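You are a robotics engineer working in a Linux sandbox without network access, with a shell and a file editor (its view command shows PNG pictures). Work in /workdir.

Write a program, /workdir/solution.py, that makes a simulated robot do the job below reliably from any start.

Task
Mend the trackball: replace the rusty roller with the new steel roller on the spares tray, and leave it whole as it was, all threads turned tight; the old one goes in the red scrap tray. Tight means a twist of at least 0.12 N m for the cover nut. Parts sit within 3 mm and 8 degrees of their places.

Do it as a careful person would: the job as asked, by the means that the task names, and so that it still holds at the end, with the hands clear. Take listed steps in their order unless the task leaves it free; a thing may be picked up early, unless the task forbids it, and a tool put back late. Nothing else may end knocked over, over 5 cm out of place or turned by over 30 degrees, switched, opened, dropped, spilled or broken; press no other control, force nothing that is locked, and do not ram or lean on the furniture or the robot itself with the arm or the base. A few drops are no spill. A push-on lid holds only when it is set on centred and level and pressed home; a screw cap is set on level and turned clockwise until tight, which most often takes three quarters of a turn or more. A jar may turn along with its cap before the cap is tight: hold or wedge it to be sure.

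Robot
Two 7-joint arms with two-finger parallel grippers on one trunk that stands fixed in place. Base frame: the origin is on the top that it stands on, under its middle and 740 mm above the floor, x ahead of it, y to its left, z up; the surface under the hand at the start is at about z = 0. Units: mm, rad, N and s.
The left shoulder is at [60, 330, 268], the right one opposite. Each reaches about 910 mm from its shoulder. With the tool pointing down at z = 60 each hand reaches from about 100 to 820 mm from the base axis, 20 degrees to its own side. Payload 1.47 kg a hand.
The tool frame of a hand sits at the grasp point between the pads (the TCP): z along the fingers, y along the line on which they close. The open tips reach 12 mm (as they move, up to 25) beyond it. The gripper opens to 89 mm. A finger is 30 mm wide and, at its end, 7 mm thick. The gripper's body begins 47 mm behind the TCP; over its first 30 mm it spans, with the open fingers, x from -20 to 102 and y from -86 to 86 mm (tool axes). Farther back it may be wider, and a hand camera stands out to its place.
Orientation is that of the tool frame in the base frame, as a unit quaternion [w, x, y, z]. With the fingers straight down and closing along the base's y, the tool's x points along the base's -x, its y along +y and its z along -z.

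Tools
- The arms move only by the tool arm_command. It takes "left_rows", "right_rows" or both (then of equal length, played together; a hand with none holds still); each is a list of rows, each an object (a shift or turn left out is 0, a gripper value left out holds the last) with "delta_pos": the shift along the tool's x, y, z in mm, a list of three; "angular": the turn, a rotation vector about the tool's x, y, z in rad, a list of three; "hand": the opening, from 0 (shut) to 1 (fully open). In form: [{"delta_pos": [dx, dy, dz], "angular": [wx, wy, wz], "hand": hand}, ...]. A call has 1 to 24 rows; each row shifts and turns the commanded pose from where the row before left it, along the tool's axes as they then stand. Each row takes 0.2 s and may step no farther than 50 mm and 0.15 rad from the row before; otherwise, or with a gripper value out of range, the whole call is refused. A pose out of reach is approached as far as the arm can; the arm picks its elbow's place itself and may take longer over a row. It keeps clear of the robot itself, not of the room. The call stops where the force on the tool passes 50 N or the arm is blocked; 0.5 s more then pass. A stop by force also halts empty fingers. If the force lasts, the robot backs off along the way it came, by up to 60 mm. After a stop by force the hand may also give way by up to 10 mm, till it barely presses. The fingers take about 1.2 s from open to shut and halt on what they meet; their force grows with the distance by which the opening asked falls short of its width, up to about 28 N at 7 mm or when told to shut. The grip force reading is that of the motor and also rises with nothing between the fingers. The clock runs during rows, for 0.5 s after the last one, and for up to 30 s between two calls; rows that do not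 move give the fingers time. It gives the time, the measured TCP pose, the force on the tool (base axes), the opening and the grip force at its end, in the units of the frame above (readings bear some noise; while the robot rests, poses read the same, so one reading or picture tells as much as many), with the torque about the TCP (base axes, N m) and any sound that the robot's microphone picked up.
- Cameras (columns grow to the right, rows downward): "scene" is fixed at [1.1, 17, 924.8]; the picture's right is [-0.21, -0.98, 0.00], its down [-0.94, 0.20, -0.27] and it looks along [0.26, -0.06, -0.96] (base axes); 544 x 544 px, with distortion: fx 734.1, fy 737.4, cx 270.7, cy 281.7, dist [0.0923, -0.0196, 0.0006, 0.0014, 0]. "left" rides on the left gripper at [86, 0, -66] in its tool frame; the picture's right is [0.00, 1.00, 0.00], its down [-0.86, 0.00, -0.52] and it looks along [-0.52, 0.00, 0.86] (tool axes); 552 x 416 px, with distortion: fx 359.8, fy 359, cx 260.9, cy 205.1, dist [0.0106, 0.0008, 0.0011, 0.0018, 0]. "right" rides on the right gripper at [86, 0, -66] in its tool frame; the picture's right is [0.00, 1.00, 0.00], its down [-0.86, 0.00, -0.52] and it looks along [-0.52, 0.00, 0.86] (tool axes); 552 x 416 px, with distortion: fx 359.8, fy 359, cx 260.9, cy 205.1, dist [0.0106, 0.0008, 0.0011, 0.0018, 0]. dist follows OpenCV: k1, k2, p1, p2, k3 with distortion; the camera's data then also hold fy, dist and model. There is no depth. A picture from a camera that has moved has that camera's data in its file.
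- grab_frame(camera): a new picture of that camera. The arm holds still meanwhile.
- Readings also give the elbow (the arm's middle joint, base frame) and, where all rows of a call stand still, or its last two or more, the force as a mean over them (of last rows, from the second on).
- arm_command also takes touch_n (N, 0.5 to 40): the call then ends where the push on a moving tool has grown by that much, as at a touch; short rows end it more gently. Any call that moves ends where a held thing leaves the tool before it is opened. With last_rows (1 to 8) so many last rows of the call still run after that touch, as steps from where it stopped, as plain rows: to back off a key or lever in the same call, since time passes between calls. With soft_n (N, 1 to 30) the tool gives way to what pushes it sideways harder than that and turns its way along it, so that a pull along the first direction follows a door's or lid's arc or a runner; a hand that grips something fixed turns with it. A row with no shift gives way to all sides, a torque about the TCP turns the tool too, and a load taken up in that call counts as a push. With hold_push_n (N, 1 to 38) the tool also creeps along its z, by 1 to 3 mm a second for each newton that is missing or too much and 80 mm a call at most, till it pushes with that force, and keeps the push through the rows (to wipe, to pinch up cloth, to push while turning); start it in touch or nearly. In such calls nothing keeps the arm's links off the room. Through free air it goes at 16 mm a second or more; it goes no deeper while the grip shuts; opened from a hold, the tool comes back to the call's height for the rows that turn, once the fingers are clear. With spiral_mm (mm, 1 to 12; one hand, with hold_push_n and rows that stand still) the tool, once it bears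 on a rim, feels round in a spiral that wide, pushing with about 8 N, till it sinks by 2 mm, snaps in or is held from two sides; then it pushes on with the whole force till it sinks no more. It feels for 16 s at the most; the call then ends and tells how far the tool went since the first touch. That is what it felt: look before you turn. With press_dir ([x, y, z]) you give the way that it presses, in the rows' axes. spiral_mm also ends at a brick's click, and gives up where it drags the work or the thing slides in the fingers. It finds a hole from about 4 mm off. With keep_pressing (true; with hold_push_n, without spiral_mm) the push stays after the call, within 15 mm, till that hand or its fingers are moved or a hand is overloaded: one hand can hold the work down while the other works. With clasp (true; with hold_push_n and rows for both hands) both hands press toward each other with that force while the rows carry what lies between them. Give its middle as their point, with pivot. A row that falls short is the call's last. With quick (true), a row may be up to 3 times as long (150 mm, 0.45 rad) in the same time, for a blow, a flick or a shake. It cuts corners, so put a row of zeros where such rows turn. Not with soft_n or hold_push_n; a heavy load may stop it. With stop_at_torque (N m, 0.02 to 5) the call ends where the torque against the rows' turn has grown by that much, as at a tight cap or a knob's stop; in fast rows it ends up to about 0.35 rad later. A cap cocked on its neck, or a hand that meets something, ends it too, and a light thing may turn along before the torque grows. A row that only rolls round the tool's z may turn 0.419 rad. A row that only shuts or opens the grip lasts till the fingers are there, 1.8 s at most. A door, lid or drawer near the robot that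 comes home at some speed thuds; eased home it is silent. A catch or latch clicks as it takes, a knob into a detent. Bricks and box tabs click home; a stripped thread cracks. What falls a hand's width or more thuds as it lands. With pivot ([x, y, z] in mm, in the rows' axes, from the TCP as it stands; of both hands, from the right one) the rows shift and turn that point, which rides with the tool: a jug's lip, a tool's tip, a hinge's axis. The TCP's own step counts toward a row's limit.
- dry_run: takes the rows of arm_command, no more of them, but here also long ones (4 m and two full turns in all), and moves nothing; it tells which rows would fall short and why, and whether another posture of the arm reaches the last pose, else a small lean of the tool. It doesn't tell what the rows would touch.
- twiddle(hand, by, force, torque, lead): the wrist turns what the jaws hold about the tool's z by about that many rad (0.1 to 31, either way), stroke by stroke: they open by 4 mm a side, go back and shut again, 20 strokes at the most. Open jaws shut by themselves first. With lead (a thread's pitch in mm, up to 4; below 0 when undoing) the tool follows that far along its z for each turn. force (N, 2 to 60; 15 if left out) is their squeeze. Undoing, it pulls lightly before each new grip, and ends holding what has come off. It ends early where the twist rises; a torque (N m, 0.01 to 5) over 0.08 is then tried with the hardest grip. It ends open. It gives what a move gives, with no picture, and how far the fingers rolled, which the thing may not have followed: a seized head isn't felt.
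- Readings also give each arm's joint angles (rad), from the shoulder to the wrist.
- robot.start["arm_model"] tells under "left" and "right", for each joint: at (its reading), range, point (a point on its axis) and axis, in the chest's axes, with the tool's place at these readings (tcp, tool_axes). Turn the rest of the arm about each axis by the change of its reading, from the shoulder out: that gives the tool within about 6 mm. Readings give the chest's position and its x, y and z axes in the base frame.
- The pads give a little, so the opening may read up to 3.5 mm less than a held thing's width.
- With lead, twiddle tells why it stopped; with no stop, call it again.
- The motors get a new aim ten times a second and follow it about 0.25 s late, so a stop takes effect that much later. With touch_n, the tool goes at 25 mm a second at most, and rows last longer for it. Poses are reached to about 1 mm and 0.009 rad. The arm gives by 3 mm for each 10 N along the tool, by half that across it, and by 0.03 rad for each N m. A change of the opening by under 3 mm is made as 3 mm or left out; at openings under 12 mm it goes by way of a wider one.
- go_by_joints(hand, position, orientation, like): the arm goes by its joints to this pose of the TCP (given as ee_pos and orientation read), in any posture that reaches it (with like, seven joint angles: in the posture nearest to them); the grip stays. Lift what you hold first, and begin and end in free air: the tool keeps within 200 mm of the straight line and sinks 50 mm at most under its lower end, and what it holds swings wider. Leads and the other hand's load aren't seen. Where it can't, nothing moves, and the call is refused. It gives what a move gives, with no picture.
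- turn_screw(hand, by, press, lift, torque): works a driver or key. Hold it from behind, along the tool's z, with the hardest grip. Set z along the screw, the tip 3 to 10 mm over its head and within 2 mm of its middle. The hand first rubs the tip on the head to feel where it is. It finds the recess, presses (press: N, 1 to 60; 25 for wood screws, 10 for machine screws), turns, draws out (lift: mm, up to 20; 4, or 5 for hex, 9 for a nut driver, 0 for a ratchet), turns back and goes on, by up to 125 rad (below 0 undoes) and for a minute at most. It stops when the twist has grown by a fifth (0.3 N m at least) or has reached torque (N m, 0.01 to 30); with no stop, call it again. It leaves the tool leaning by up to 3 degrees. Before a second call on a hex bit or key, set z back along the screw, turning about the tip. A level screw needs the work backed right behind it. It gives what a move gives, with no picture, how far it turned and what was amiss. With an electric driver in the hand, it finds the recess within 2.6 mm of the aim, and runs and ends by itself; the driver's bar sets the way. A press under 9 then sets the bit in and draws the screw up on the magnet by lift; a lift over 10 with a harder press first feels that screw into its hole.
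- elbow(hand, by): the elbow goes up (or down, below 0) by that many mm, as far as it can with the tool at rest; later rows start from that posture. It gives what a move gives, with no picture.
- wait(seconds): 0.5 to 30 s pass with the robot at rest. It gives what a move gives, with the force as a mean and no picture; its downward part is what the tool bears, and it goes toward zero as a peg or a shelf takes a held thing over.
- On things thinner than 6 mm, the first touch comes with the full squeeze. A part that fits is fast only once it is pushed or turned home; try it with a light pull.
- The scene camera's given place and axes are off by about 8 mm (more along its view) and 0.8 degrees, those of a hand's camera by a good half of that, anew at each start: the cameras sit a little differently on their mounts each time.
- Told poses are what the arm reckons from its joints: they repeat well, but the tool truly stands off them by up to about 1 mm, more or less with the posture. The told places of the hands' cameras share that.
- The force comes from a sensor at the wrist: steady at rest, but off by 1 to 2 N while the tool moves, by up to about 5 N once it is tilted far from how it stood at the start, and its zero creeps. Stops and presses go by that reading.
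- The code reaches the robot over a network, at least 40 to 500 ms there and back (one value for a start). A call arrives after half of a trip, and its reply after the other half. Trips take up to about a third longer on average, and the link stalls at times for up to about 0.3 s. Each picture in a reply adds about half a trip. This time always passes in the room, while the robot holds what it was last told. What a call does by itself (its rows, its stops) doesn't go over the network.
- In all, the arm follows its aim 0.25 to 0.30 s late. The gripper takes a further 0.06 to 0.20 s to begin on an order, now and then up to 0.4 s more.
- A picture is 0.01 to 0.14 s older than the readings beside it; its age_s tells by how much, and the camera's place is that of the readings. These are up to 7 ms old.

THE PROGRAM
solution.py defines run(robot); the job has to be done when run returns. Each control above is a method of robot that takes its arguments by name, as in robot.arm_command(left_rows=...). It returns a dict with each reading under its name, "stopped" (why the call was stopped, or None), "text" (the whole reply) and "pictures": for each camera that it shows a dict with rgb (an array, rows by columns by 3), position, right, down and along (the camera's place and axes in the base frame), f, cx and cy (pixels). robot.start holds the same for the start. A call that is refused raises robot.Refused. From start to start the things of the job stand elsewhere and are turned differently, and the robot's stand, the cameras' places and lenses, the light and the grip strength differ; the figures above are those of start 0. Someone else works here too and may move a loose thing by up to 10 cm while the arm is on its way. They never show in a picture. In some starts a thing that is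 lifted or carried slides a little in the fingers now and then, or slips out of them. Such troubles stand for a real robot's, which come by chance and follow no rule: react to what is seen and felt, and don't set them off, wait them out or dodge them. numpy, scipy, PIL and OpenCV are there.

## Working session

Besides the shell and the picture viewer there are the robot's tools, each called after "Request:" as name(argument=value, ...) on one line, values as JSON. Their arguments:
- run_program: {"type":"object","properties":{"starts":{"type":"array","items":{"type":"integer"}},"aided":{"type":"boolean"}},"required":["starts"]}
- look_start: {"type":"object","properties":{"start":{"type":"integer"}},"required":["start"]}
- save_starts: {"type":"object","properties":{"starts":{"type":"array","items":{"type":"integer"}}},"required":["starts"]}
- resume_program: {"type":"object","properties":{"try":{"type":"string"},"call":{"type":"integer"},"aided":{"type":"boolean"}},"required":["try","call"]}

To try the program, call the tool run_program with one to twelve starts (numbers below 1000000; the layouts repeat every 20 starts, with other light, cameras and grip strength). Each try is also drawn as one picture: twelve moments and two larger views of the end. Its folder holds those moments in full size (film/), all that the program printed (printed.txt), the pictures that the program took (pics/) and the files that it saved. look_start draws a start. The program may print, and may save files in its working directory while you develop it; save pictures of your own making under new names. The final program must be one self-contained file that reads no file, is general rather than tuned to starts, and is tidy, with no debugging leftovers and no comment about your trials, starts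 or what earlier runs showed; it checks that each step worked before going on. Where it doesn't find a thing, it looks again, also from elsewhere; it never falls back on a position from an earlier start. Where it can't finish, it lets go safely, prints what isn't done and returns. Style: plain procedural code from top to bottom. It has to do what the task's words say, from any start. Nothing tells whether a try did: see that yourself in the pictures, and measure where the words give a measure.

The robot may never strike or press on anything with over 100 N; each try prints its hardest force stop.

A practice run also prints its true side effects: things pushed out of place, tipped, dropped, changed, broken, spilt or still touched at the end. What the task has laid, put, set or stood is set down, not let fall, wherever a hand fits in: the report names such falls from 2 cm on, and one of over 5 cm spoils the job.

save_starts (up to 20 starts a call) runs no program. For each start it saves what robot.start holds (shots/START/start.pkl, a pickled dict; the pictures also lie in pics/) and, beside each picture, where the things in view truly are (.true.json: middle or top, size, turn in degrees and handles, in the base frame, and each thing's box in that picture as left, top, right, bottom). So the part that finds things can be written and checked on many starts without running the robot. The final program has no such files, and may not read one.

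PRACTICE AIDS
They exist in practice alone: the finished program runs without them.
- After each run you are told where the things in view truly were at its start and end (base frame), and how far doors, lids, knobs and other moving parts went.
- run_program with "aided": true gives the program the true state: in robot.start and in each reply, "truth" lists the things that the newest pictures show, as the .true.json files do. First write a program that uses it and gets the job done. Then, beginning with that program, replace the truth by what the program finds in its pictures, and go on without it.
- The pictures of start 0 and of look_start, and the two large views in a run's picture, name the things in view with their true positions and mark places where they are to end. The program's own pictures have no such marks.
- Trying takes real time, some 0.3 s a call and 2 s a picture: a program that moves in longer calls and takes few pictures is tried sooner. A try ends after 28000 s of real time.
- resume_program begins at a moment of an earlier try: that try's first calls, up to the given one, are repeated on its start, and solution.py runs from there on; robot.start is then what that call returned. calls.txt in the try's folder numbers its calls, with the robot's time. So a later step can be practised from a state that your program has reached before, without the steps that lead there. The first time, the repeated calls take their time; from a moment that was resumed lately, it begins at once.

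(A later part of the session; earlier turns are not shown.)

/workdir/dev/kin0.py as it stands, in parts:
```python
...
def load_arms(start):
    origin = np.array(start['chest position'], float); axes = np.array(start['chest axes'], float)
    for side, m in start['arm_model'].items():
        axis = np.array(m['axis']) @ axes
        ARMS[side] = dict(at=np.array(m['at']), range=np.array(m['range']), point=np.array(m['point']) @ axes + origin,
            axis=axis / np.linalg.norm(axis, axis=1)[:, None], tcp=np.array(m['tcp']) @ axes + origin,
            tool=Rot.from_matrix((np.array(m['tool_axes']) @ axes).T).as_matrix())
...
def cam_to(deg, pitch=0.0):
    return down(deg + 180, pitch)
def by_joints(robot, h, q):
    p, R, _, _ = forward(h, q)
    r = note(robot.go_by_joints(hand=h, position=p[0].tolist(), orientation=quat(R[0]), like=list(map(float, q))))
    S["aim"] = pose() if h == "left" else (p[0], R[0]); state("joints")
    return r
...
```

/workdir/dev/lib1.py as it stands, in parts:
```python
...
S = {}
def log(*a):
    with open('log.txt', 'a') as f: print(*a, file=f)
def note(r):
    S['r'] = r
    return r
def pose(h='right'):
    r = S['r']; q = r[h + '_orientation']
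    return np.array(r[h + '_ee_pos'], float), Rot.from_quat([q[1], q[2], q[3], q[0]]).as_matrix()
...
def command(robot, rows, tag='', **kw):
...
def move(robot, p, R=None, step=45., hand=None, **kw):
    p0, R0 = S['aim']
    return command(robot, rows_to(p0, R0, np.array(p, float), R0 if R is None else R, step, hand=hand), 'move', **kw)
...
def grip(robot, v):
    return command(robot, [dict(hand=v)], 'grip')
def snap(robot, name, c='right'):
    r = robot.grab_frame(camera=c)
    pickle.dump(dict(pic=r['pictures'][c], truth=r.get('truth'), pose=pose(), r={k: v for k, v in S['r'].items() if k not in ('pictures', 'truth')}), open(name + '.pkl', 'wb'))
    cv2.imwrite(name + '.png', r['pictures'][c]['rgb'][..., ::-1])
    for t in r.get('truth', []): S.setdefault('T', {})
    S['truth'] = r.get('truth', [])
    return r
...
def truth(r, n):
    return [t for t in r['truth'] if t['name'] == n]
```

```bash
cd /workdir; python - <<'E'
import json,collections
sizes=collections.defaultdict(set)
for s in range(20):
    T={}
    for c in ('scene','left','right'):
        for t in json.load(open(f'shots/{s}/pics/000_{c}.true.json'))['things']:
            sizes[t['name']].add(tuple(t['size'])); T[(t['name'],tuple(t.get('centre',t.get('top'))))]=t
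    print(s,' '.join(f"{n[:9]}{[int(v) for v in c]}{int(t['yaw'])}" for (n,c),t in T.items() if n in('trackball case','steel roller','scrap tray','leaflet','spares tray')))
print(dict(sizes))
E
cat > dev/e13.py <<'E'
def roll(a, per=0.41, dz=0):
    n = int(np.ceil(abs(a) / per)); return [dict(angular=[0, 0, a / n], delta_pos=[0, 0, dz / n])] * n
def nuts(robot, near):
    r = robot.grab_frame(camera='right'); T = r['truth']
    n = min([t for t in T if t['name'] == 'cover nut'] or [None], key=lambda t: np.linalg.norm(np.array(t['centre']) - near) if t else 0)
    log('      nut', n and (n['centre'], n['yaw'], n['tilt']), [(t['centre'], t['yaw'], t['tilt']) for t in T if t['name'] == 'trackball case'])
    return n
def run(robot):
    note(robot.start); load_arms(robot.start); S['aim'] = pose()
    ql = robot.start['left_joint angles']
    by_joints(robot, 'left', [0, -0.5, 0, 1.8, 0, 1.84, np.sign(ql[6]) * 2.5])
    by_joints(robot, 'right', [0.7, -0.4, 0, 2.2, 0, 1.34, 0])
    case = truth(robot.start, 'trackball case')[0]
    variant = int(abs(case['yaw'])) % 4
    move(robot, np.array(case['centre']) + [0, 0, 150], cam_to(60)); snap(robot, 'top')
    c = np.array(max([t for t in S['truth'] if t['name'] == 'cover nut'], key=lambda t: t['centre'][1])['centre'], float)
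    head = 100; A = np.radians(200)
    R0 = cam_to(head - 100); R1 = cam_to(head + 100)
    move(robot, [c[0], c[1], 130], cam_to(head), hand=0.33); move(robot, [c[0], c[1], 130], R0)
    move(robot, [c[0], c[1], 66], R0, step=20)
    z = 66
    for k in range(15):
        grip(robot, 0)
        z += 0.555
        r = command(robot, roll(-A, dz=-0.555) + [dict(delta_pos=[0, 0, -1.0])] * 3 + [{}] * 2, f'undo{k}')
        log('      mean', r.get('right_mean force'))
        if k > 7: nuts(robot, c)
        if k > 2 and r['right_mean force'][2] > -0.6: break
        command(robot, [dict(delta_pos=[0, 0, 3.0])] + [dict(hand=0.3)] + roll(A), 'back')
    move(robot, [c[0], c[1], 90], None, step=10); snap(robot, 'off'); nuts(robot, c)
    off = [0, 1, 1.8, 2.6][variant]; log('VARIANT', off)
    T = c + [off, 0, 0]
    move(robot, [T[0], T[1], 76], R1, step=10)
    move(robot, [T[0], T[1], 66], R1, step=1, touch_n=2); nuts(robot, c)
    r = command(robot, [{}] * 4, 'press', hold_push_n=3); nuts(robot, c)
    for k in range(15):
        if k: grip(robot, 0)
        r = command(robot, roll(A), f'turn{k}', hold_push_n=3, stop_at_torque=0.08) if k < 2 else command(robot, roll(A, dz=0.555), f'turn{k}', stop_at_torque=0.08)
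        n = nuts(robot, c)
        if r['stopped']: break
        if k < 2:
            a = S['aim']; r = command(robot, [dict(delta_pos=[0, 0, -1.0])] * 3 + [{}] * 2, 'pull'); log('      mean', r.get('right_mean force'))
            if r['right_mean force'][2] > -0.6: log('NOT ON'); snap(robot, 'noton'); return
            move(robot, *a)
        z = pose()[0][2] if k < 2 else z - 0.555
        command(robot, [dict(hand=0.3)] + roll(-A), 'back')
        move(robot, [c[0], c[1], z], R1)
    for k in range(7):
        r = command(robot, roll(0.08, 0.04) + [{}] * 2, f'tight{k}'); nuts(robot, c)
        if abs(r['right_wrist_torque'][2]) > 0.45: break
    grip(robot, 0.3); move(robot, [c[0], c[1], 100]); snap(robot, 'end')
E
cat dev/lib1.py dev/kin0.py dev/e13.py > solution.py
```

```text
0 trackball[248, -97, 22]-106 steel rol[100, -177, 8]139 scrap tra[323, 87, 12]-94 leaflet[506, -133, 133]-84 spares tr[224, -320, 8]-84
1 trackball[218, -97, 22]-98 steel rol[391, -211, 8]-105 leaflet[560, -81, 133]-90 scrap tra[388, 94, 12]-92 spares tr[260, -380, 8]-73
2 trackball[278, -134, 22]-40 steel rol[356, -302, 8]65 leaflet[556, -125, 133]-95 scrap tra[363, 119, 12]-106 spares tr[241, -371, 8]-103
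3 trackball[285, -74, 22]-78 steel rol[116, -243, 8]-18 leaflet[514, -33, 133]-91 spares tr[253, -307, 8]-70 scrap tra[312, 167, 12]-94
4 trackball[171, -20, 22]-89 steel rol[306, 24, 8]-8 scrap tra[347, 129, 12]-60 leaflet[553, -59, 133]-94 spares tr[239, -323, 8]-91
5 trackball[314, -99, 22]-125 steel rol[342, -308, 15]39 scrap tra[373, 94, 12]-107 leaflet[559, -95, 133]-91 spares tr[272, -339, 8]-93
6 trackball[161, -51, 22]-65 steel rol[356, -107, 8]156 scrap tra[380, 104, 12]-86 leaflet[558, -105, 133]-95 spares tr[292, -363, 8]-60
7 trackball[188, -103, 22]-63 steel rol[346, -201, 8]122 leaflet[488, -85, 133]-89 spares tr[228, -353, 8]-101 scrap tra[313, 107, 12]-90
8 trackball[155, -106, 22]-77 steel rol[366, -159, 8]-35 leaflet[539, -145, 133]-92 spares tr[269, -369, 8]-82 scrap tra[368, 79, 12]-97
9 trackball[168, -48, 22]-112 steel rol[304, -277, 17]-157 leaflet[564, -106, 133]-92 scrap tra[354, 62, 12]-108 spares tr[258, -312, 8]-75
10 trackball[307, -36, 22]-102 steel rol[159, -108, 8]71 leaflet[565, -41, 133]-88 scrap tra[394, 163, 12]-92 spares tr[296, -284, 8]-108
11 trackball[191, 77, 22]-34 steel rol[238, -107, 8]-137 leaflet[552, -22, 133]-94 scrap tra[373, 175, 12]-92 spares tr[265, -284, 8]-94
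12 trackball[188, 103, 22]-134 steel rol[243, -68, 8]-11 leaflet[535, 10, 133]-89 scrap tra[365, 181, 12]-91
13 trackball[213, -139, 22]-71 steel rol[53, -205, 8]-135 leaflet[456, -132, 133]-93 scrap tra[259, 112, 12]-85 spares tr[192, -361, 8]-89
14 trackball[156, -109, 22]-60 steel rol[331, -125, 8]-10 leaflet[535, -152, 133]-92 spares tr[295, -365, 8]-94 scrap tra[343, 73, 12]-104
15 trackball[212, -104, 22]-137 steel rol[57, -187, 8]-54 leaflet[537, -119, 133]-92 scrap tra[346, 125, 12]-90 spares tr[303, -367, 8]-80
16 trackball[302, -108, 22]-58 steel rol[424, -259, 8]132 scrap tra[348, 104, 12]-63 leaflet[568, -144, 133]-87 spares tr[245, -370, 8]-83
17 trackball[193, -116, 22]-123 steel rol[331, -195, 8]-174 leaflet[571, -137, 133]-91 scrap tra[382, 46, 12]-73 spares tr[306, -354, 8]-88
18 trackball[190, -59, 22]-79 steel rol[330, -195, 8]53 leaflet[569, -148, 133]-88 spares tr[277, -348, 8]-54 scrap tra[350, 81, 12]-83
19 trackball[219, -92, 22]-86 steel rol[173, -239, 8]-48 leaflet[552, -84, 133]-87 scrap tra[357, 51, 12]-92 spares tr[278, -365, 8]-91
{'trackball case': {(170.0, 120.0, 44.0)}, 'steel roller': {(44.0, 16.0, 16.0)}, 'ball': {(51.0, 51.0, 51.0)}, 'trackball cover': {(170.0, 120.0, 24.0)}, 'cover nut': {(18.0, 18.0, 12.0)}, 'red scrap tray': {(102.0, 82.0)}, 'scrap tray': {(110.0, 90.0, 24.0)}, 'leaflet': {(420.0, 193.0, 265.0)}, 'spares tray': {(190.0, 120.0, 15.0)}}
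```

```bash
cd /workdir; sed -i "s/variant = int(abs(case\['yaw'\])) % 4/variant = {278: 0, 314: 1, 248: 2, 285: 3}[int(case['centre'][0])]/" dev/e13.py; cat dev/lib1.py dev/kin0.py dev/e13.py > solution.py
```

```text
(no output)
```

Request:
run_program(starts=[2,5,0,3], aided=true)

```text
start 2: the program ran to its end; ended at 214 s after 114 calls; force stops 0; side effects: none; picture: runs/015_start2/film.png
truly, at the start (base frame, mm): trackball case middle [278.0, -134.0, 22.0], turned -40.0 degrees; steel roller middle [356.0, -302.0, 8.0], turned 65.0 degrees; ball middle [278.0, -134.0, 41.0], turned -40.0 degrees; trackball cover middle [278.0, -134.0, 46.0], turned -40.0 degrees; cover nut middle [226.0, -90.0, 44.0], turned -40.0 degrees; cover nut middle [329.0, -177.0, 44.0], turned -40.0 degrees; red scrap tray top [363.0, 119.0, 4.0], turned 74.0 degrees; leaflet middle [556.0, -125.0, 133.0], turned -95.0 degrees; scrap tray middle [363.0, 119.0, 12.0], turned -106.0 degrees; spares tray middle [241.0, -371.0, 8.0], turned -103.0 degrees
truly, at the end (base frame, mm): trackball case middle [278.0, -134.0, 22.0], turned -40.0 degrees; ball middle [278.0, -134.0, 41.0], turned -40.0 degrees; trackball cover middle [278.0, -134.0, 46.0], turned -40.0 degrees; cover nut middle [226.0, -90.0, 44.0], turned 86.0 degrees; red scrap tray top [363.0, 119.0, 4.0], turned 74.0 degrees; scrap tray middle [363.0, 119.0, 12.0], turned -106.0 degrees; spares tray middle [241.0, -371.0, 8.0], turned -103.0 degrees; leaflet middle [556.0, -125.0, 133.0], turned -95.0 degrees

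start 5: the program ran to its end; ended at 122 s after 57 calls; force stops 0; side effects: tb nut is still touched; picture: runs/015_start5/film.png
truly, at the start (base frame, mm): trackball case middle [314.0, -99.0, 22.0], turned -125.0 degrees; steel roller middle [342.0, -308.0, 15.0], turned 39.0 degrees; ball middle [314.0, -99.0, 41.0], turned -125.0 degrees; trackball cover middle [314.0, -99.0, 46.0], turned -125.0 degrees; cover nut middle [352.0, -43.0, 44.0], turned -125.0 degrees; cover nut middle [275.0, -155.0, 44.0], turned -125.0 degrees; red scrap tray top [373.0, 94.0, 4.0], turned 73.0 degrees; scrap tray middle [373.0, 94.0, 12.0], turned -107.0 degrees; leaflet middle [559.0, -95.0, 133.0], turned -91.0 degrees; spares tray middle [272.0, -339.0, 8.0], turned -93.0 degrees
truly, at the end (base frame, mm): trackball case middle [313.0, -99.0, 22.0], turned -124.0 degrees; ball middle [313.0, -99.0, 41.0], turned -124.0 degrees; trackball cover middle [313.0, -99.0, 46.0], turned -124.0 degrees; cover nut middle [351.0, -43.0, 48.0], turned 26.0 degrees; cover nut middle [275.0, -156.0, 44.0], turned -124.0 degrees; red scrap tray top [373.0, 94.0, 4.0], turned 73.0 degrees; scrap tray middle [373.0, 94.0, 12.0], turned -107.0 degrees; leaflet middle [559.0, -95.0, 133.0], turned -91.0 degrees; spares tray middle [272.0, -339.0, 8.0], turned -93.0 degrees

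start 0: the program ran to its end; ended at 190 s after 114 calls; force stops 0; side effects: none; picture: runs/015_start0/film.png
truly, at the start (base frame, mm): trackball case middle [248.0, -97.0, 22.0], turned -106.0 degrees; steel roller middle [100.0, -177.0, 8.0], turned 139.0 degrees; ball middle [248.0, -97.0, 41.0], turned -106.0 degrees; trackball cover middle [248.0, -97.0, 46.0], turned -106.0 degrees; cover nut middle [266.0, -32.0, 44.0], turned -106.0 degrees; cover nut middle [230.0, -163.0, 44.0], turned -106.0 degrees; red scrap tray top [323.0, 87.0, 4.0], turned 86.0 degrees; scrap tray middle [323.0, 87.0, 12.0], turned -94.0 degrees; leaflet middle [506.0, -133.0, 133.0], turned -84.0 degrees; spares tray middle [224.0, -320.0, 8.0], turned -84.0 degrees
truly, at the end (base frame, mm): trackball case middle [247.0, -98.0, 22.0], turned -105.0 degrees; steel roller middle [100.0, -177.0, 8.0], turned 139.0 degrees; ball middle [247.0, -98.0, 41.0], turned -105.0 degrees; trackball cover middle [247.0, -98.0, 46.0], turned -105.0 degrees; cover nut middle [264.0, -33.0, 44.0], turned 28.0 degrees; cover nut middle [229.0, -164.0, 44.0], turned -105.0 degrees; red scrap tray top [323.0, 87.0, 4.0], turned 86.0 degrees; scrap tray middle [323.0, 87.0, 12.0], turned -94.0 degrees; leaflet middle [506.0, -133.0, 133.0], turned -84.0 degrees; spares tray middle [224.0, -320.0, 8.0], turned -84.0 degrees

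start 3: the program ran to its end; ended at 128 s after 65 calls; force stops 0; side effects: none; picture: runs/015_start3/film.png
truly, at the start (base frame, mm): trackball case middle [285.0, -74.0, 22.0], turned -78.0 degrees; steel roller middle [116.0, -243.0, 8.0], turned -18.0 degrees; ball middle [285.0, -74.0, 41.0], turned -78.0 degrees; trackball cover middle [285.0, -74.0, 46.0], turned -78.0 degrees; cover nut middle [271.0, -7.0, 44.0], turned -78.0 degrees; cover nut middle [299.0, -141.0, 44.0], turned -78.0 degrees; red scrap tray top [312.0, 167.0, 4.0], turned 86.0 degrees; leaflet middle [514.0, -33.0, 133.0], turned -91.0 degrees; spares tray middle [253.0, -307.0, 8.0], turned -70.0 degrees; scrap tray middle [312.0, 167.0, 12.0], turned -94.0 degrees
truly, at the end (base frame, mm): trackball case middle [286.0, -74.0, 22.0], turned -79.0 degrees; ball middle [286.0, -74.0, 41.0], turned -79.0 degrees; trackball cover middle [286.0, -74.0, 46.0], turned -79.0 degrees; cover nut middle [273.0, -7.0, 49.0], turned -47.0 degrees; cover nut middle [299.0, -141.0, 44.0], turned -79.0 degrees; red scrap tray top [312.0, 167.0, 4.0], turned 86.0 degrees; scrap tray middle [312.0, 167.0, 12.0], turned -94.0 degrees; leaflet middle [514.0, -33.0, 133.0], turned -91.0 degrees; spares tray middle [253.0, -307.0, 8.0], turned -70.0 degrees
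```

```bash
cd /workdir; for s in 2 5; do R=runs/015_start$s; cat $R/log.txt | grep -v -e ' back' -e ' grip' | cut -c1-170 | sed 's/aim-p//; s/stopped in row/STOP/'; done
```

```text
1.6 joints: p [ 426.6 -331.9  294.6]  [0. 0. 0.] [0. 0. 0.] F [-0.1, -0.1, 0.4] T [0.03, -0.02, -0.01] gap 89.0 0.0  
5.6 joints: p [337.3 -96.9 309.4]  [-0.4 -0.1 -0.1] [ 2. -5. -0.] F [0.5, -0.2, 0.3] T [0.03, 0.07, 0.0] gap 89.0 0.0  
7.2 move: p [ 278.1 -134.6  172.2]  [-0.1  0.6 -0.2] [ 4. -2.  2.] F [0.3, -0.3, 0.2] T [0.03, 0.05, 0.0] gap 89.0 0.1  
9.5 move: p [225.7 -90.3 130.5]  [ 0.3  0.3 -0.5] [3. 0. 3.] F [0.1, -0.5, 0.2] T [0.09, 0.01, 0.0] gap 30.1 0.0  
12.9 move: p [226.  -89.9 130. ]  [-0.  -0.1 -0. ] [-0. -4. -2.] F [0.1, -0.3, 0.1] T [0.06, 0.01, 0.0] gap 30.1 0.1  
14.5 move: p [226.1 -90.3  65.4]  [-0.1  0.3  0.6] [ 2. -4. -4.] F [0.4, -0.3, 0.2] T [0.05, 0.05, 0.0] gap 30.1 0.1  
19.7 undo0: p [224.1 -91.2  66.9]  [1.9 1.2 2.7] [ 3. -4. -5.] F [-2.0, 1.9, -4.8] T [0.06, 0.14, -0.01] gap 18.2 20.0  
      mean [-2.16, 2.04, -5.01]
28.3 undo1: p [225.5 -90.3  68.5]  [0.5 0.3 1.6] [ 3. -4.  3.] F [-0.3, -0.9, -5.8] T [0.05, 0.15, -0.02] gap 19.8 19.7  
      mean [-0.6, -0.56, -5.83]
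36.6 undo2: p [226.1 -90.6  69.6]  [-0.1  0.6  1.1] [ 2. -2. -3.] F [-0.8, -1.0, -6.2] T [0.1, 0.11, -0.02] gap 18.2 20.4  
      mean [-1.22, -0.39, -4.2]
45.0 undo3: p [225.7 -90.6  70.2]  [0.3 0.6 1. ] [ 1. -6. -1.] F [0.3, -0.9, -6.3] T [0.05, 0.1, 0.01] gap 19.8 20.1  
      mean [0.68, -0.31, -6.17]
53.4 undo4: p [225.8 -90.6  71.6]  [0.2 0.6 0.2] [ 1. -6. -1.] F [-1.8, 0.0, -5.2] T [0.13, 0.12, -0.02] gap 18.2 20.2  
      mean [-1.76, 0.53, -5.15]
61.8 undo5: p [225.5 -90.7  72.1]  [0.5 0.7 0.2] [-4.  1.  1.] F [-0.4, -0.7, -6.0] T [0.05, 0.11, -0.01] gap 19.8 20.0  
      mean [-0.07, -0.41, -5.95]
70.1 undo6: p [225.3 -90.6  73.2]  [ 0.7  0.6 -0.3] [-1. -4.  3.] F [-1.0, -0.4, -5.7] T [0.05, 0.11, -0.01] gap 18.2 20.0  
      mean [-1.13, 0.75, -5.34]
78.7 undo7: p [225.6 -90.2  73.7]  [ 0.4  0.2 -0.3] [-2. -2. -1.] F [-0.2, 0.0, -5.4] T [0.06, 0.03, 0.01] gap 19.8 19.8  
      mean [0.24, 0.52, -5.15]
87.0 undo8: p [225.8 -90.7  75. ]  [ 0.2  0.7 -1. ] [ 3. -4.  3.] F [-1.5, 0.4, -2.9] T [0.09, 0.19, -0.02] gap 18.9 19.3  
      mean [-1.41, 0.62, -2.7]
      nut ([227.0, -90.0, 50.0], -27.0, 0) [([278.0, -134.0, 23.0], -40.0, 0)]
95.7 undo9: p [225.5 -90.2  78.2]  [ 0.5  0.2 -3.6] [-4. -3.  1.] F [0.6, -0.2, -0.3] T [0.04, 0.08, 0.0] gap 19.8 20.4  
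      mean [0.58, -0.37, -0.31]
      nut ([227.0, -90.0, 53.0], 174.0, 1) [([278.0, -133.0, 22.0], -40.0, 0)]
97.3 move: p [226.1 -89.9  94.1]  [-0.1 -0.1 -4.1] [-4. -1.  1.] F [0.6, 0.1, -0.5] T [0.0, 0.08, 0.0] gap 19.8 19.7  
      nut ([227.0, -90.0, 68.0], 174.0, 1) [([278.0, -133.0, 22.0], -40.0, 0)]
VARIANT 0
99.4 move: p [225.9 -90.2  79.3]  [ 0.1  0.2 -3.3] [-4. -3.  1.] F [0.3, -0.4, -0.3] T [0.07, 0.05, 0.0] gap 19.8 20.0  
101.4 move: p [225.9 -89.9  74. ]  [0. 0. 0.] [0. 0. 0.] F [-1.0, -0.3, 0.8] T [0.05, 0.03, 0.0] gap 19.8 19.7 STOP 6 (right hand): the force on the tool c
      nut ([227.0, -89.0, 49.0], 171.0, 0) [([278.0, -134.0, 22.0], -40.0, 0)]
103.5 press: p [225.9 -89.9  74. ]  [0. 0. 0.] [0. 0. 0.] F [-1.0, -1.4, 3.3] T [0.0, 0.08, 0.0] gap 19.8 19.6  
      nut ([227.0, -89.0, 49.0], 171.0, 0) [([278.0, -134.0, 22.0], -40.0, 0)]
106.7 turn0: p [226.  -89.7  73.7]  [0. 0. 0.] [0. 0. 0.] F [-0.9, -1.5, 3.5] T [0.06, 0.09, 0.0] gap 19.8 20.1  
      nut ([227.0, -89.0, 49.0], -29.0, 0) [([278.0, -134.0, 22.0], -40.0, 0)]
109.0 pull: p [225.7 -90.   73.8]  [0.3 0.3 2.9] [ 0. -0. -2.] F [0.0, 0.2, -5.4] T [0.04, 0.02, 0.0] gap 19.8 20.0  
      mean [0.42, 0.57, -5.33]
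110.0 move: p [225.8 -89.9  73.7]  [0.2 0.2 0. ] [ 0. -0. -2.] F [-1.8, -2.7, 1.4] T [0.02, 0.08, 0.0] gap 19.8 20.1  
114.0 move: p [226.1 -90.4  72.6]  [-0.1  0.4  1.1] [-0.  2.  1.] F [0.1, -0.3, 0.0] T [0.04, 0.01, -0.01] gap 26.9 0.1  
118.7 turn1: p [225. -90.  72.]  [0. 0. 0.] [0. 0. 0.] F [-3.7, 1.3, 1.4] T [0.09, 0.1, 0.0] gap 18.2 20.0  
      nut ([226.0, -90.0, 48.0], 135.0, 0) [([278.0, -134.0, 22.0], -40.0, 0)]
121.0 pull: p [225.1 -91.1  72.5]  [-0.1  1.1  2.5] [ 0. -2.  4.] F [-1.6, 2.0, -3.4] T [0.12, 0.07, 0.0] gap 18.2 20.3  
      mean [-1.48, 2.04, -3.19]
122.0 move: p [225.  -90.9  72. ]  [0.  0.9 0. ] [ 2. -2.  4.] F [-4.5, -1.7, 3.9] T [0.04, 0.09, 0.0] gap 18.2 19.6  
126.6 move: p [226.9 -90.3  71.4]  [-0.9  0.3  0.6] [1. 4. 5.] F [0.4, -0.4, 0.2] T [0.08, 0.07, -0.01] gap 26.9 0.0  
131.7 turn2: p [226.6 -90.6  70.6]  [-0.6  0.6  0.8] [ 4. -0.  2.] F [0.0, -1.2, 0.4] T [0.09, 0.1, -0.03] gap 18.2 20.4  
      nut ([226.0, -90.0, 48.0], -46.0, 0) [([278.0, -134.0, 22.0], -40.0, 0)]
136.1 move: p [226.9 -90.7  70.6]  [-0.9  0.7  0.8] [4. 3. 1.] F [0.3, -0.2, 0.2] T [0.03, 0.04, -0.01] gap 26.9 0.0  
140.6 turn3: p [226.8 -90.7  70.2]  [-0.8  0.7  0.7] [ 6.  0. -0.] F [-1.1, -1.3, 2.2] T [0.05, 0.17, -0.03] gap 18.9 19.5  
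      nut ([226.0, -90.0, 47.0], 133.0, 0) [([278.0, -134.0, 22.0], -40.0, 0)]
145.0 move: p [226.7 -90.4  69.7]  [-0.7  0.4  1.2] [4. 3. 1.] F [0.6, -0.4, 0.2] T [0.07, 0.08, -0.01] gap 26.9 0.0  
149.9 turn4: p [224.5 -90.6  68.9]  [1.5 0.6 1.4] [ 6. -6.  4.] F [-7.3, 0.0, 3.3] T [0.04, 0.24, -0.01] gap 19.8 19.5  
      nut ([226.0, -90.0, 47.0], -64.0, 0) [([278.0, -134.0, 22.0], -40.0, 0)]
154.7 move: p [226.5 -90.3  68.9]  [-0.5  0.3  1.4] [1. 4. 1.] F [0.5, -0.1, 0.5] T [0.02, 0.07, -0.02] gap 27.2 0.0  
159.0 turn5: p [224.7 -90.6  68. ]  [1.3 0.6 1.8] [ 6. -4.  2.] F [-5.1, -1.0, 2.8] T [-0.03, 0.26, 0.0] gap 18.2 19.4  
      nut ([226.0, -90.0, 46.0], 91.0, 0) [([278.0, -134.0, 22.0], -40.0, 0)]
163.8 move: p [226.9 -90.7  67.7]  [-0.9  0.7  2.1] [2. 2. 3.] F [0.4, -0.5, 0.2] T [0.07, 0.05, 0.0] gap 26.9 0.1  
168.0 turn6: p [225.3 -90.6  67. ]  [0.7 0.6 2.2] [10. -2.  4.] F [-4.6, -0.8, 3.5] T [0.01, 0.21, -0.03] gap 19.5 20.2  
      nut ([226.0, -90.0, 45.0], -99.0, 0) [([278.0, -134.0, 22.0], -40.0, 0)]
172.7 move: p [227.2 -90.3  66.9]  [-1.2  0.3  2.3] [ 2. -2.  3.] F [0.4, -0.3, 0.4] T [0.06, 0.06, 0.0] gap 26.9 0.1  
176.9 turn7: p [224.7 -90.5  66.2]  [1.3 0.5 2.5] [10. -6.  8.] F [-6.3, -0.1, 3.0] T [0.12, 0.2, -0.01] gap 19.8 19.9  
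      nut ([226.0, -90.0, 45.0], 73.0, 0) [([278.0, -134.0, 22.0], -40.0, 0)]
182.0 move: p [226.5 -90.3  66. ]  [-0.5  0.3  2.7] [2. 2. 3.] F [0.3, -0.1, 0.2] T [0.02, 0.05, 0.0] gap 27.2 0.1  
186.2 turn8: p [225.2 -90.6  65.3]  [0.8 0.6 2.8] [ 8. -6.  2.] F [-5.4, -1.2, 2.6] T [0.11, 0.23, 0.01] gap 18.9 19.6  
      nut ([226.0, -90.0, 44.0], -134.0, 0) [([278.0, -134.0, 22.0], -40.0, 0)]
191.2 move: p [226.5 -90.3  65. ]  [-0.5  0.3  3.1] [ 4.  1. -1.] F [0.5, -0.4, 0.3] T [0.07, 0.07, -0.01] gap 26.9 0.1  
195.5 turn9: p [226.5 -89.6  64.6]  [0. 0. 0.] [0. 0. 0.] F [1.0, -0.5, 0.4] T [0.05, 0.05, -0.12] gap 18.2 20.2 STOP 8 (right hand): the torque grew by th
      nut ([226.0, -90.0, 44.0], 94.0, 0) [([278.0, -134.0, 22.0], -40.0, 0)]
197.6 tight0: p [226.5 -89.8  64.5]  [0.  0.2 0.1] [ -0.  -0. -10.] F [0.7, -0.8, 1.0] T [0.09, 0.12, 0.1] gap 18.9 20.2  
      nut ([226.0, -90.0, 44.0], 91.0, 0) [([278.0, -134.0, 22.0], -40.0, 0)]
199.6 tight1: p [226.6 -89.8  64.5]  [-0.1  0.2  0.1] [ -1.  -3. -10.] F [1.0, -0.3, 0.3] T [0.11, 0.1, 0.11] gap 18.9 20.0  
      nut ([226.0, -90.0, 44.0], 88.0, 0) [([278.0, -134.0, 22.0], -40.0, 0)]
201.6 tight2: p [226.7 -89.9  64.5]  [-0.2  0.3  0.1] [-0. -1. -8.] F [0.9, -0.8, 0.3] T [0.11, 0.1, 0.15] gap 19.2 20.0  
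      nut ([226.0, -90.0, 44.0], 86.0, 0) [([278.0, -134.0, 22.0], -40.0, 0)]
203.7 tight3: p [226.8 -89.9  64.5]  [-0.3  0.3  0.1] [-2. -4. -9.] F [0.7, -0.9, 0.2] T [0.07, 0.02, 0.16] gap 19.5 19.9  
      nut ([226.0, -90.0, 44.0], 86.0, 0) [([278.0, -134.0, 22.0], -40.0, 0)]
205.7 tight4: p [226.5 -90.   64.5]  [0.  0.4 0.1] [-0. -2. -8.] F [0.7, -1.9, 0.7] T [0.12, 0.06, 0.13] gap 19.5 19.9  
      nut ([226.0, -90.0, 44.0], 86.0, 0) [([278.0, -134.0, 22.0], -40.0, 0)]
207.7 tight5: p [226.6 -90.   64.5]  [-0.1  0.4  0.1] [-2. -3. -8.] F [0.6, -1.0, 0.3] T [0.19, 0.1, 0.06] gap 19.8 19.9  
      nut ([226.0, -90.0, 44.0], 86.0, 0) [([278.0, -134.0, 22.0], -40.0, 0)]
209.8 tight6: p [226.6 -90.1  64.5]  [-0.1  0.5  0.1] [-2. -3. -7.] F [0.8, -0.8, 0.3] T [0.09, 0.13, 0.04] gap 19.8 19.8  
      nut ([226.0, -90.0, 44.0], 86.0, 0) [([278.0, -134.0, 22.0], -40.0, 0)]
213.1 move: p [225.3 -89.6 100.3]  [ 0.7 -0.4 -0.3] [-3. -1. -7.] F [0.7, -0.2, 0.0] T [0.04, 0.1, -0.01] gap 27.2 0.2  
1.6 joints: p [ 430.4 -315.8  259.2]  [0. 0. 0.] [0. 0. 0.] F [0.0, -0.1, -0.1] T [0.01, 0.0, 0.0] gap 88.8 0.0  
5.4 joints: p [336.9 -96.7 309.5]  [-0.3 -0.  -0.3] [4. 2. 2.] F [0.4, 0.2, 0.0] T [-0.04, 0.05, 0.0] gap 88.8 0.0  
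7.0 move: p [313.7 -98.9 171.7]  [ 0.3 -0.1  0.3] [-1.  2. -3.] F [-0.2, 0.2, 0.0] T [-0.04, -0.01, 0.01] gap 88.8 0.1  
9.3 move: p [352.3 -43.2 129.8]  [-0.3  0.2  0.2] [ 4.  2. -2.] F [0.1, 0.0, 0.0] T [-0.01, 0.01, 0.0] gap 29.2 0.0  
12.7 move: p [352.4 -43.1 129.8]  [-0.4  0.1  0.2] [0. 4. 2.] F [0.3, 0.2, 0.1] T [-0.04, 0.04, 0.0] gap 29.2 0.1  
14.3 move: p [352.  -43.   66.1]  [-0.  -0.  -0.1] [ 2.  4. -2.] F [0.4, -0.1, 0.2] T [0.01, 0.05, 0.01] gap 29.2 0.1  
19.6 undo0: p [351.7 -42.7  67.4]  [ 0.3 -0.3  2.2] [-2. -0. -1.] F [0.8, -0.3, -3.8] T [0.14, 0.0, 0.01] gap 18.4 27.9  
      mean [1.25, 0.42, -3.74]
28.0 undo1: p [351.9 -43.5  67.9]  [0.1 0.5 2.2] [-1. -6. -3.] F [-0.4, -0.3, -6.5] T [0.06, 0.05, 0.02] gap 20.0 27.9  
      mean [-0.41, 0.43, -6.29]
36.3 undo2: p [352.2 -43.4  69.1]  [-0.2  0.4  1.6] [-4.  1. -3.] F [0.6, 0.1, -3.7] T [0.06, -0.01, 0.0] gap 18.9 27.8  
      mean [1.08, 0.27, -3.5]
44.5 undo3: p [352.3 -43.5  70.2]  [-0.3  0.5  1. ] [-4. -1. -3.] F [0.7, 0.2, -3.9] T [0.05, -0.02, 0.02] gap 20.0 27.5  
      mean [1.08, 0.27, -3.7]
53.1 undo4: p [352.  -43.3  71.1]  [-0.   0.3  0.7] [ 2. -2.  1.] F [0.4, 0.3, -3.6] T [-0.01, -0.01, -0.03] gap 19.2 27.9  
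      mean [0.77, 0.46, -3.42]
61.3 undo5: p [351.8 -43.3  71.8]  [0.2 0.3 0.5] [-4.  1.  1.] F [0.8, 0.0, -4.2] T [0.08, 0.02, 0.02] gap 19.7 27.4  
      mean [1.06, 0.41, -3.9]
69.8 undo6: p [352.1 -43.3  73.2]  [-0.1  0.3 -0.3] [ 0. -2.  3.] F [0.5, 0.7, -5.9] T [-0.03, -0.02, -0.01] gap 19.7 27.2  
      mean [1.18, 1.06, -5.62]
79.0 undo7: p [352.1 -43.3  73.8]  [-0.1  0.3 -0.4] [-1.  4.  3.] F [0.4, -0.1, -3.2] T [0.08, -0.03, 0.02] gap 19.7 28.0  
      mean [0.67, 0.16, -3.02]
87.6 undo8: p [351.6 -43.5  74.7]  [ 0.4  0.5 -0.7] [-2.  2. -3.] F [0.7, 0.3, -6.1] T [-0.02, -0.01, 0.01] gap 20.0 28.0  
      mean [1.3, 0.73, -5.9]
      nut ([352.0, -43.0, 50.0], -131.0, 0) [([314.0, -99.0, 22.0], -124.0, 0)]
96.2 undo9: p [352.3 -43.2  78. ]  [-0.3  0.2 -3.4] [-4. -1.  3.] F [0.1, 0.0, -0.4] T [0.0, 0.0, -0.01] gap 18.9 27.6  
      mean [0.05, 0.09, -0.32]
      nut ([352.0, -43.0, 53.0], 66.0, 0) [([314.0, -99.0, 22.0], -124.0, 0)]
97.9 move: p [351.9 -43.3  93.7]  [ 0.1  0.3 -3.7] [-4. -1.  3.] F [0.1, 0.2, -0.7] T [-0.03, 0.0, -0.01] gap 18.9 28.3  
      nut ([352.0, -43.0, 68.0], 66.0, 0) [([314.0, -99.0, 22.0], -124.0, 0)]
VARIANT 1
99.9 move: p [353.4 -43.2  79.2]  [-0.4  0.2 -3.2] [-4. -1.  3.] F [-0.2, -0.1, -0.3] T [0.02, -0.02, -0.01] gap 18.9 27.6  
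101.9 move: p [352.1 -43.3  75.7]  [0. 0. 0.] [0. 0. 0.] F [-2.2, 0.5, -0.5] T [0.01, 0.13, -0.01] gap 18.4 27.6 STOP 6 (right hand): the force on the tool
      nut ([353.0, -43.0, 51.0], 65.0, 6) [([315.0, -99.0, 22.0], -125.0, 0)]
104.0 press: p [352.5 -42.6  74.1]  [0. 0. 0.] [0. 0. 0.] F [-4.2, -0.8, 3.6] T [-0.03, 0.16, -0.02] gap 18.4 27.9  
      nut ([353.0, -43.0, 49.0], 65.0, 0) [([315.0, -99.0, 22.0], -125.0, 0)]
107.7 turn0: p [354.  -42.6  73.5]  [0. 0. 0.] [0. 0. 0.] F [2.1, 1.8, 1.1] T [-0.02, 0.05, 0.01] gap 18.4 27.8  
      nut ([353.0, -43.0, 49.0], -135.0, 0) [([315.0, -99.0, 22.0], -125.0, 0)]
109.9 pull: p [353.3 -42.6  73.9]  [ 0.7 -0.   2.6] [-0. -0.  2.] F [2.8, 3.1, -4.4] T [0.01, -0.03, 0.02] gap 18.4 28.3  
      mean [2.89, 2.97, -4.41]
111.0 move: p [353.3 -42.5  73.8]  [ 0.7 -0.1 -0.3] [-0. -0.  2.] F [-0.3, 0.4, 2.5] T [-0.03, 0.03, -0.01] gap 18.4 27.8  
115.0 move: p [350.9 -43.6  72.9]  [1.1 0.6 0.9] [ 0. -2.  1.] F [-0.5, 0.2, 0.0] T [-0.01, -0.08, 0.01] gap 26.7 0.0  
119.2 turn1: p [354.1 -42.6  72.4]  [0. 0. 0.] [0. 0. 0.] F [4.5, 2.3, 1.1] T [0.08, -0.12, 0.01] gap 20.0 27.8  
      nut ([352.0, -43.0, 48.0], 25.0, 0) [([314.0, -99.0, 22.0], -124.0, 0)]
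121.4 pull: p [352.1 -42.7  72.5]  [2.  0.1 2.9] [ 4.  2. -2.] F [3.5, 3.3, 0.0] T [0.17, -0.04, 0.01] gap 20.0 28.1  
      mean [3.68, 3.29, 0.02]
NOT ON
```

```bash
cd /workdir; for s in 0 3; do R=runs/015_start$s; sed -n '/VARIANT/,$p' $R/log.txt | grep -v -e ' back' -e ' grip' -e 'move' | cut -c1-150 | sed 's/aim-p//; s/stopped in row/STOP/; s/\[(\[.*//'; done
```

```text
VARIANT 1.8
      nut ([267.0, -33.0, 49.0], 109.0, 0) 
94.5 press: p [267.6 -31.6  74.5]  [0. 0. 0.] [0. 0. 0.] F [-0.9, -0.5, 3.4] T [0.01, 0.01, 0.0] gap 18.2 27.9  
      nut ([267.0, -33.0, 49.0], 109.0, 0) 
98.1 turn0: p [266. -32.  74.]  [0. 0. 0.] [0. 0. 0.] F [-4.5, -2.0, 2.8] T [0.05, 0.09, 0.02] gap 18.2 28.5  
      nut ([267.0, -33.0, 49.0], -90.0, 0) 
99.8 pull: p [267.1 -32.6  74.2]  [-1.1  0.6  2.8] [-6.  8.  4.] F [-1.1, -2.3, -6.8] T [0.02, 0.03, -0.01] gap 18.2 28.4  
      mean [-0.96, -1.41, -6.44]
110.0 turn1: p [268.2 -32.5  73.3]  [0. 0. 0.] [0. 0. 0.] F [0.2, 0.1, 0.3] T [-0.09, -0.01, -0.01] gap 19.8 28.0  
      nut ([268.0, -33.0, 48.0], 71.0, 0) 
111.7 pull: p [268.1 -32.6  73.5]  [0.1 0.1 2.8] [-2.  0. -2.] F [0.9, 0.9, -1.7] T [0.07, -0.01, 0.01] gap 19.8 28.1  
      mean [1.12, 1.15, -1.54]
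120.9 turn2: p [266.3 -32.   71.8]  [-0.3  0.   0.9] [-0.  4.  6.] F [3.9, -1.6, 0.3] T [0.03, -0.03, 0.02] gap 18.2 28.1  
      nut ([264.0, -32.0, 48.0], -135.0, 0) 
128.8 turn3: p [263.  -31.9  71.1]  [ 3.  -0.1  1.1] [ 2. -6.  4.] F [-4.5, -0.7, 2.2] T [0.0, 0.14, 0.01] gap 19.8 28.2  
      nut ([264.0, -32.0, 47.0], 26.0, 0) 
137.0 turn4: p [263.8 -31.9  70. ]  [ 2.2 -0.1  1.6] [-2. -6. -4.] F [-4.7, -2.0, 2.7] T [0.14, 0.09, 0.02] gap 18.9 27.7  
      nut ([264.0, -32.0, 46.0], -178.0, 0) 
144.8 turn5: p [263.8 -31.8  69.2]  [ 2.2 -0.2  1.9] [ 2. -6.  2.] F [-4.7, -1.5, 2.3] T [0.07, 0.14, 0.02] gap 19.8 27.7  
      nut ([264.0, -32.0, 46.0], -18.0, 0) 
152.9 turn6: p [264.  -31.8  68.2]  [ 2.  -0.2  2.3] [ 2. -6.  0.] F [-5.3, -1.9, 3.2] T [0.09, 0.12, 0.02] gap 18.9 28.0  
      nut ([264.0, -32.0, 45.0], 136.0, 0) 
161.4 turn7: p [263.8 -32.   67.6]  [2.2 0.  2.4] [ 0. -8. -2.] F [-5.0, -1.7, 2.6] T [0.08, 0.08, 0.03] gap 19.8 27.5  
      nut ([264.0, -33.0, 45.0], -63.0, 0) 
169.5 turn8: p [263.9 -32.   66.8]  [2.1 0.  2.6] [-2. -8. -0.] F [-4.9, -2.2, 2.4] T [0.07, 0.05, 0.03] gap 18.9 28.8  
      nut ([264.0, -33.0, 44.0], 91.0, 0) 
176.7 turn9: p [265.4 -32.5  66.1]  [0. 0. 0.] [0. 0. 0.] F [-0.6, -0.9, 0.9] T [-0.06, 0.03, -0.04] gap 19.5 28.1 STOP 3 (right hand):
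      nut ([264.0, -33.0, 44.0], 44.0, 0) 
178.3 tight0: p [265.4 -32.6  66.1]  [0.  0.1 0. ] [-1. -2. -0.] F [0.3, -0.3, 0.2] T [-0.07, 0.02, 0.0] gap 19.5 27.6  
      nut ([264.0, -33.0, 44.0], 41.0, 0) 
179.8 tight1: p [265.3 -32.6  66.1]  [0.1 0.1 0. ] [-2.  0. -2.] F [-0.4, -0.7, 1.1] T [-0.01, 0.01, 0.0] gap 19.2 27.8  
      nut ([264.0, -33.0, 44.0], 41.0, 0) 
181.3 tight2: p [265.3 -32.7  66. ]  [0.1 0.2 0.1] [-2.  0. -0.] F [-0.6, -0.9, 0.8] T [0.11, -0.04, -0.06] gap 18.9 28.2  
      nut ([264.0, -33.0, 44.0], 41.0, 0) 
182.8 tight3: p [265.1 -32.7  66. ]  [0.3 0.2 0.1] [-2.  0. -1.] F [0.1, 0.2, 0.3] T [0.1, 0.03, 0.04] gap 18.2 27.7  
      nut ([264.0, -33.0, 44.0], 39.0, 0) 
184.3 tight4: p [265.  -32.7  66. ]  [0.4 0.2 0.1] [-5. -1. -5.] F [-0.3, -0.4, 0.5] T [0.04, -0.01, 0.01] gap 18.2 28.0  
      nut ([264.0, -33.0, 44.0], 35.0, 0) 
185.9 tight5: p [265.  -32.6  66. ]  [0.4 0.1 0.1] [-5. -1. -7.] F [0.0, 0.0, 0.2] T [0.02, 0.03, 0.04] gap 18.2 27.9  
      nut ([264.0, -33.0, 44.0], 31.0, 0) 
187.4 tight6: p [264.9 -32.6  66. ]  [0.5 0.1 0.1] [-5. -1. -9.] F [-2.7, -0.3, 1.7] T [0.05, 0.07, 0.23] gap 18.9 27.9  
      nut ([264.0, -33.0, 44.0], 28.0, 0) 
VARIANT 2.6
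      nut ([273.0, -7.0, 49.0], 126.0, 0) 
106.1 press: p [272.9  -6.7  74. ]  [0. 0. 0.] [0. 0. 0.] F [-2.2, 1.4, 2.7] T [-0.02, 0.05, -0.01] gap 20.1 21.0  
      nut ([273.0, -7.0, 49.0], 126.0, 0) 
109.6 turn0: p [272.7  -7.   73.6]  [0. 0. 0.] [0. 0. 0.] F [-0.4, 0.3, 0.3] T [-0.02, 0.06, 0.0] gap 20.1 20.9 STOP 8 (right hand): th
      nut ([273.0, -7.0, 49.0], -14.0, 0) 
111.7 tight0: p [272.7  -7.   73.6]  [0. 0. 0.] [-1.  2. -1.] F [-0.2, 0.0, 0.4] T [0.0, -0.01, 0.0] gap 20.1 20.9  
      nut ([273.0, -7.0, 49.0], -19.0, 0) 
113.9 tight1: p [272.7  -7.   73.6]  [0. 0. 0.] [-1.  2.  4.] F [0.0, 0.1, 0.3] T [-0.04, 0.02, 0.01] gap 20.1 20.5  
      nut ([273.0, -7.0, 49.0], -24.0, 0) 
116.0 tight2: p [272.7  -7.   73.6]  [0. 0. 0.] [-1.  2.  2.] F [-0.1, 0.0, 0.4] T [-0.02, 0.0, 0.01] gap 20.1 21.1  
      nut ([273.0, -7.0, 49.0], -28.0, 0) 
118.2 tight3: p [272.6  -7.   73.5]  [0.1 0.  0.1] [-1.  2. -2.] F [-0.2, -0.1, 0.5] T [0.0, -0.02, 0.02] gap 20.1 21.2  
      nut ([273.0, -7.0, 49.0], -33.0, 0) 
120.4 tight4: p [272.6  -7.   73.5]  [0.1 0.  0.1] [-3.  2.  5.] F [0.0, 0.0, 0.4] T [-0.01, 0.02, 0.01] gap 20.1 21.1  
      nut ([273.0, -7.0, 49.0], -38.0, 0) 
122.5 tight5: p [272.6  -7.   73.5]  [0.1 0.  0.1] [-3.  2.  2.] F [-0.3, 0.0, 0.4] T [-0.02, -0.03, 0.01] gap 20.1 20.4  
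      nut ([273.0, -7.0, 49.0], -42.0, 0) 
124.6 tight6: p [272.6  -7.   73.5]  [0.1 0.  0.1] [-3.  2.  1.] F [-0.1, 0.0, 0.3] T [0.0, -0.01, 0.0] gap 20.1 20.9  
      nut ([273.0, -7.0, 49.0], -47.0, 0) 
```

```bash
cd /workdir; cat > dev/e14.py <<'E'
def roll(a, per=0.41, dz=0):
    n = int(np.ceil(abs(a) / per)); return [dict(angular=[0, 0, a / n], delta_pos=[0, 0, dz / n])] * n
def nuts(robot, near):
    r = robot.grab_frame(camera='right'); T = r['truth']
    n = min([t for t in T if t['name'] == 'cover nut'] or [None], key=lambda t: np.linalg.norm(np.array(t['centre']) - near) if t else 0)
    log('      nut', n and (n['centre'], n['yaw'], n['tilt']), [(t['centre'], t['yaw'], t['tilt']) for t in T if t['name'] == 'trackball case'], 'hand', round(np.degrees(np.arctan2(pose()[1][1, 0], pose()[1][0, 0]))))
    return n
def run(robot):
    note(robot.arm_command(right_rows=[{}])); S['aim'] = pose()
    c = np.array([226, -90.0, 44])
    for lim, per in [(0.15, 0.04), (0.2, 0.04), (0.25, 0.04), (0.3, 0.04), (0.2, 0.15), (0.3, 0.15), (0.45, 0.15), (0.3, 0.41)]:
        move(robot, [c[0], c[1], 66], cam_to(130), step=20, hand=0.3); grip(robot, 0); nuts(robot, c)
        log('LIMIT', lim, per)
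        r = command(robot, roll(0.95 if per < 0.1 else 1.6, per), 'tight', stop_at_torque=lim); nuts(robot, c)
        grip(robot, 0.3); S['aim'] = pose()
    for lim in (0.08, 0.12, 0.16, 0.2, 0.25, 0.3):
        move(robot, [c[0], c[1], 66], cam_to(100), step=20, hand=0.3); grip(robot, 0); nuts(robot, c)
        log('UNDO', lim)
        r = command(robot, roll(-0.95, 0.04), 'undo', stop_at_torque=lim); nuts(robot, c)
        grip(robot, 0.3); S['aim'] = pose()
        if not r['stopped']: break
    move(robot, [c[0], c[1], 100]); c = np.array([329, -177, 44.]); move(robot, [c[0], c[1], 100], cam_to(100))
    for lim in (0.06, 0.09, 0.12, 0.16, 0.2, 0.25, 0.3):
        move(robot, [c[0], c[1], 66], cam_to(100), step=20, hand=0.3); grip(robot, 0); nuts(robot, c)
        log('UNDO original', lim)
        r = command(robot, roll(-0.95, 0.04), 'undo', stop_at_torque=lim); nuts(robot, c)
        grip(robot, 0.3); S['aim'] = pose()
        if not r['stopped']: break
    move(robot, [c[0], c[1], 66], cam_to(130), step=20, hand=0.3)
    r = note(robot.twiddle(hand='right', by=3, force=28, torque=0.2, lead=1.0)); log(r['text'][-600:]); nuts(robot, c)
E
cat dev/lib1.py dev/kin0.py dev/e14.py > solution.py; tail -2 runs/015_start2/calls.txt
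```

```text
113 213.1 s arm_command
114 213.3 s grab_frame
```

Request:
resume_program(try="015_start2", call=114, aided=true)

```text
start 2: the program ran to its end; ended at 358 s after 84 calls; force stops 0; side effects: none; picture: runs/016_start2/film.png
truly, at the start (base frame, mm): trackball case middle [278.0, -134.0, 22.0], turned -40.0 degrees; steel roller middle [356.0, -302.0, 8.0], turned 65.0 degrees; ball middle [278.0, -134.0, 41.0], turned -40.0 degrees; trackball cover middle [278.0, -134.0, 46.0], turned -40.0 degrees; cover nut middle [226.0, -90.0, 44.0], turned -40.0 degrees; cover nut middle [329.0, -177.0, 44.0], turned -40.0 degrees; red scrap tray top [363.0, 119.0, 4.0], turned 74.0 degrees; leaflet middle [556.0, -125.0, 133.0], turned -95.0 degrees; scrap tray middle [363.0, 119.0, 12.0], turned -106.0 degrees; spares tray middle [241.0, -371.0, 8.0], turned -103.0 degrees
truly, at the end (base frame, mm): trackball case middle [278.0, -134.0, 22.0], turned -40.0 degrees; steel roller middle [356.0, -302.0, 8.0], turned 65.0 degrees; ball middle [278.0, -134.0, 41.0], turned -40.0 degrees; trackball cover middle [278.0, -134.0, 46.0], turned -40.0 degrees; cover nut middle [227.0, -90.0, 44.0], turned 107.0 degrees; cover nut middle [330.0, -178.0, 44.0], turned -54.0 degrees; red scrap tray top [363.0, 119.0, 4.0], turned 74.0 degrees; spares tray middle [241.0, -371.0, 8.0], turned -103.0 degrees; leaflet middle [556.0, -125.0, 133.0], turned -95.0 degrees; scrap tray middle [363.0, 119.0, 12.0], turned -106.0 degrees
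```

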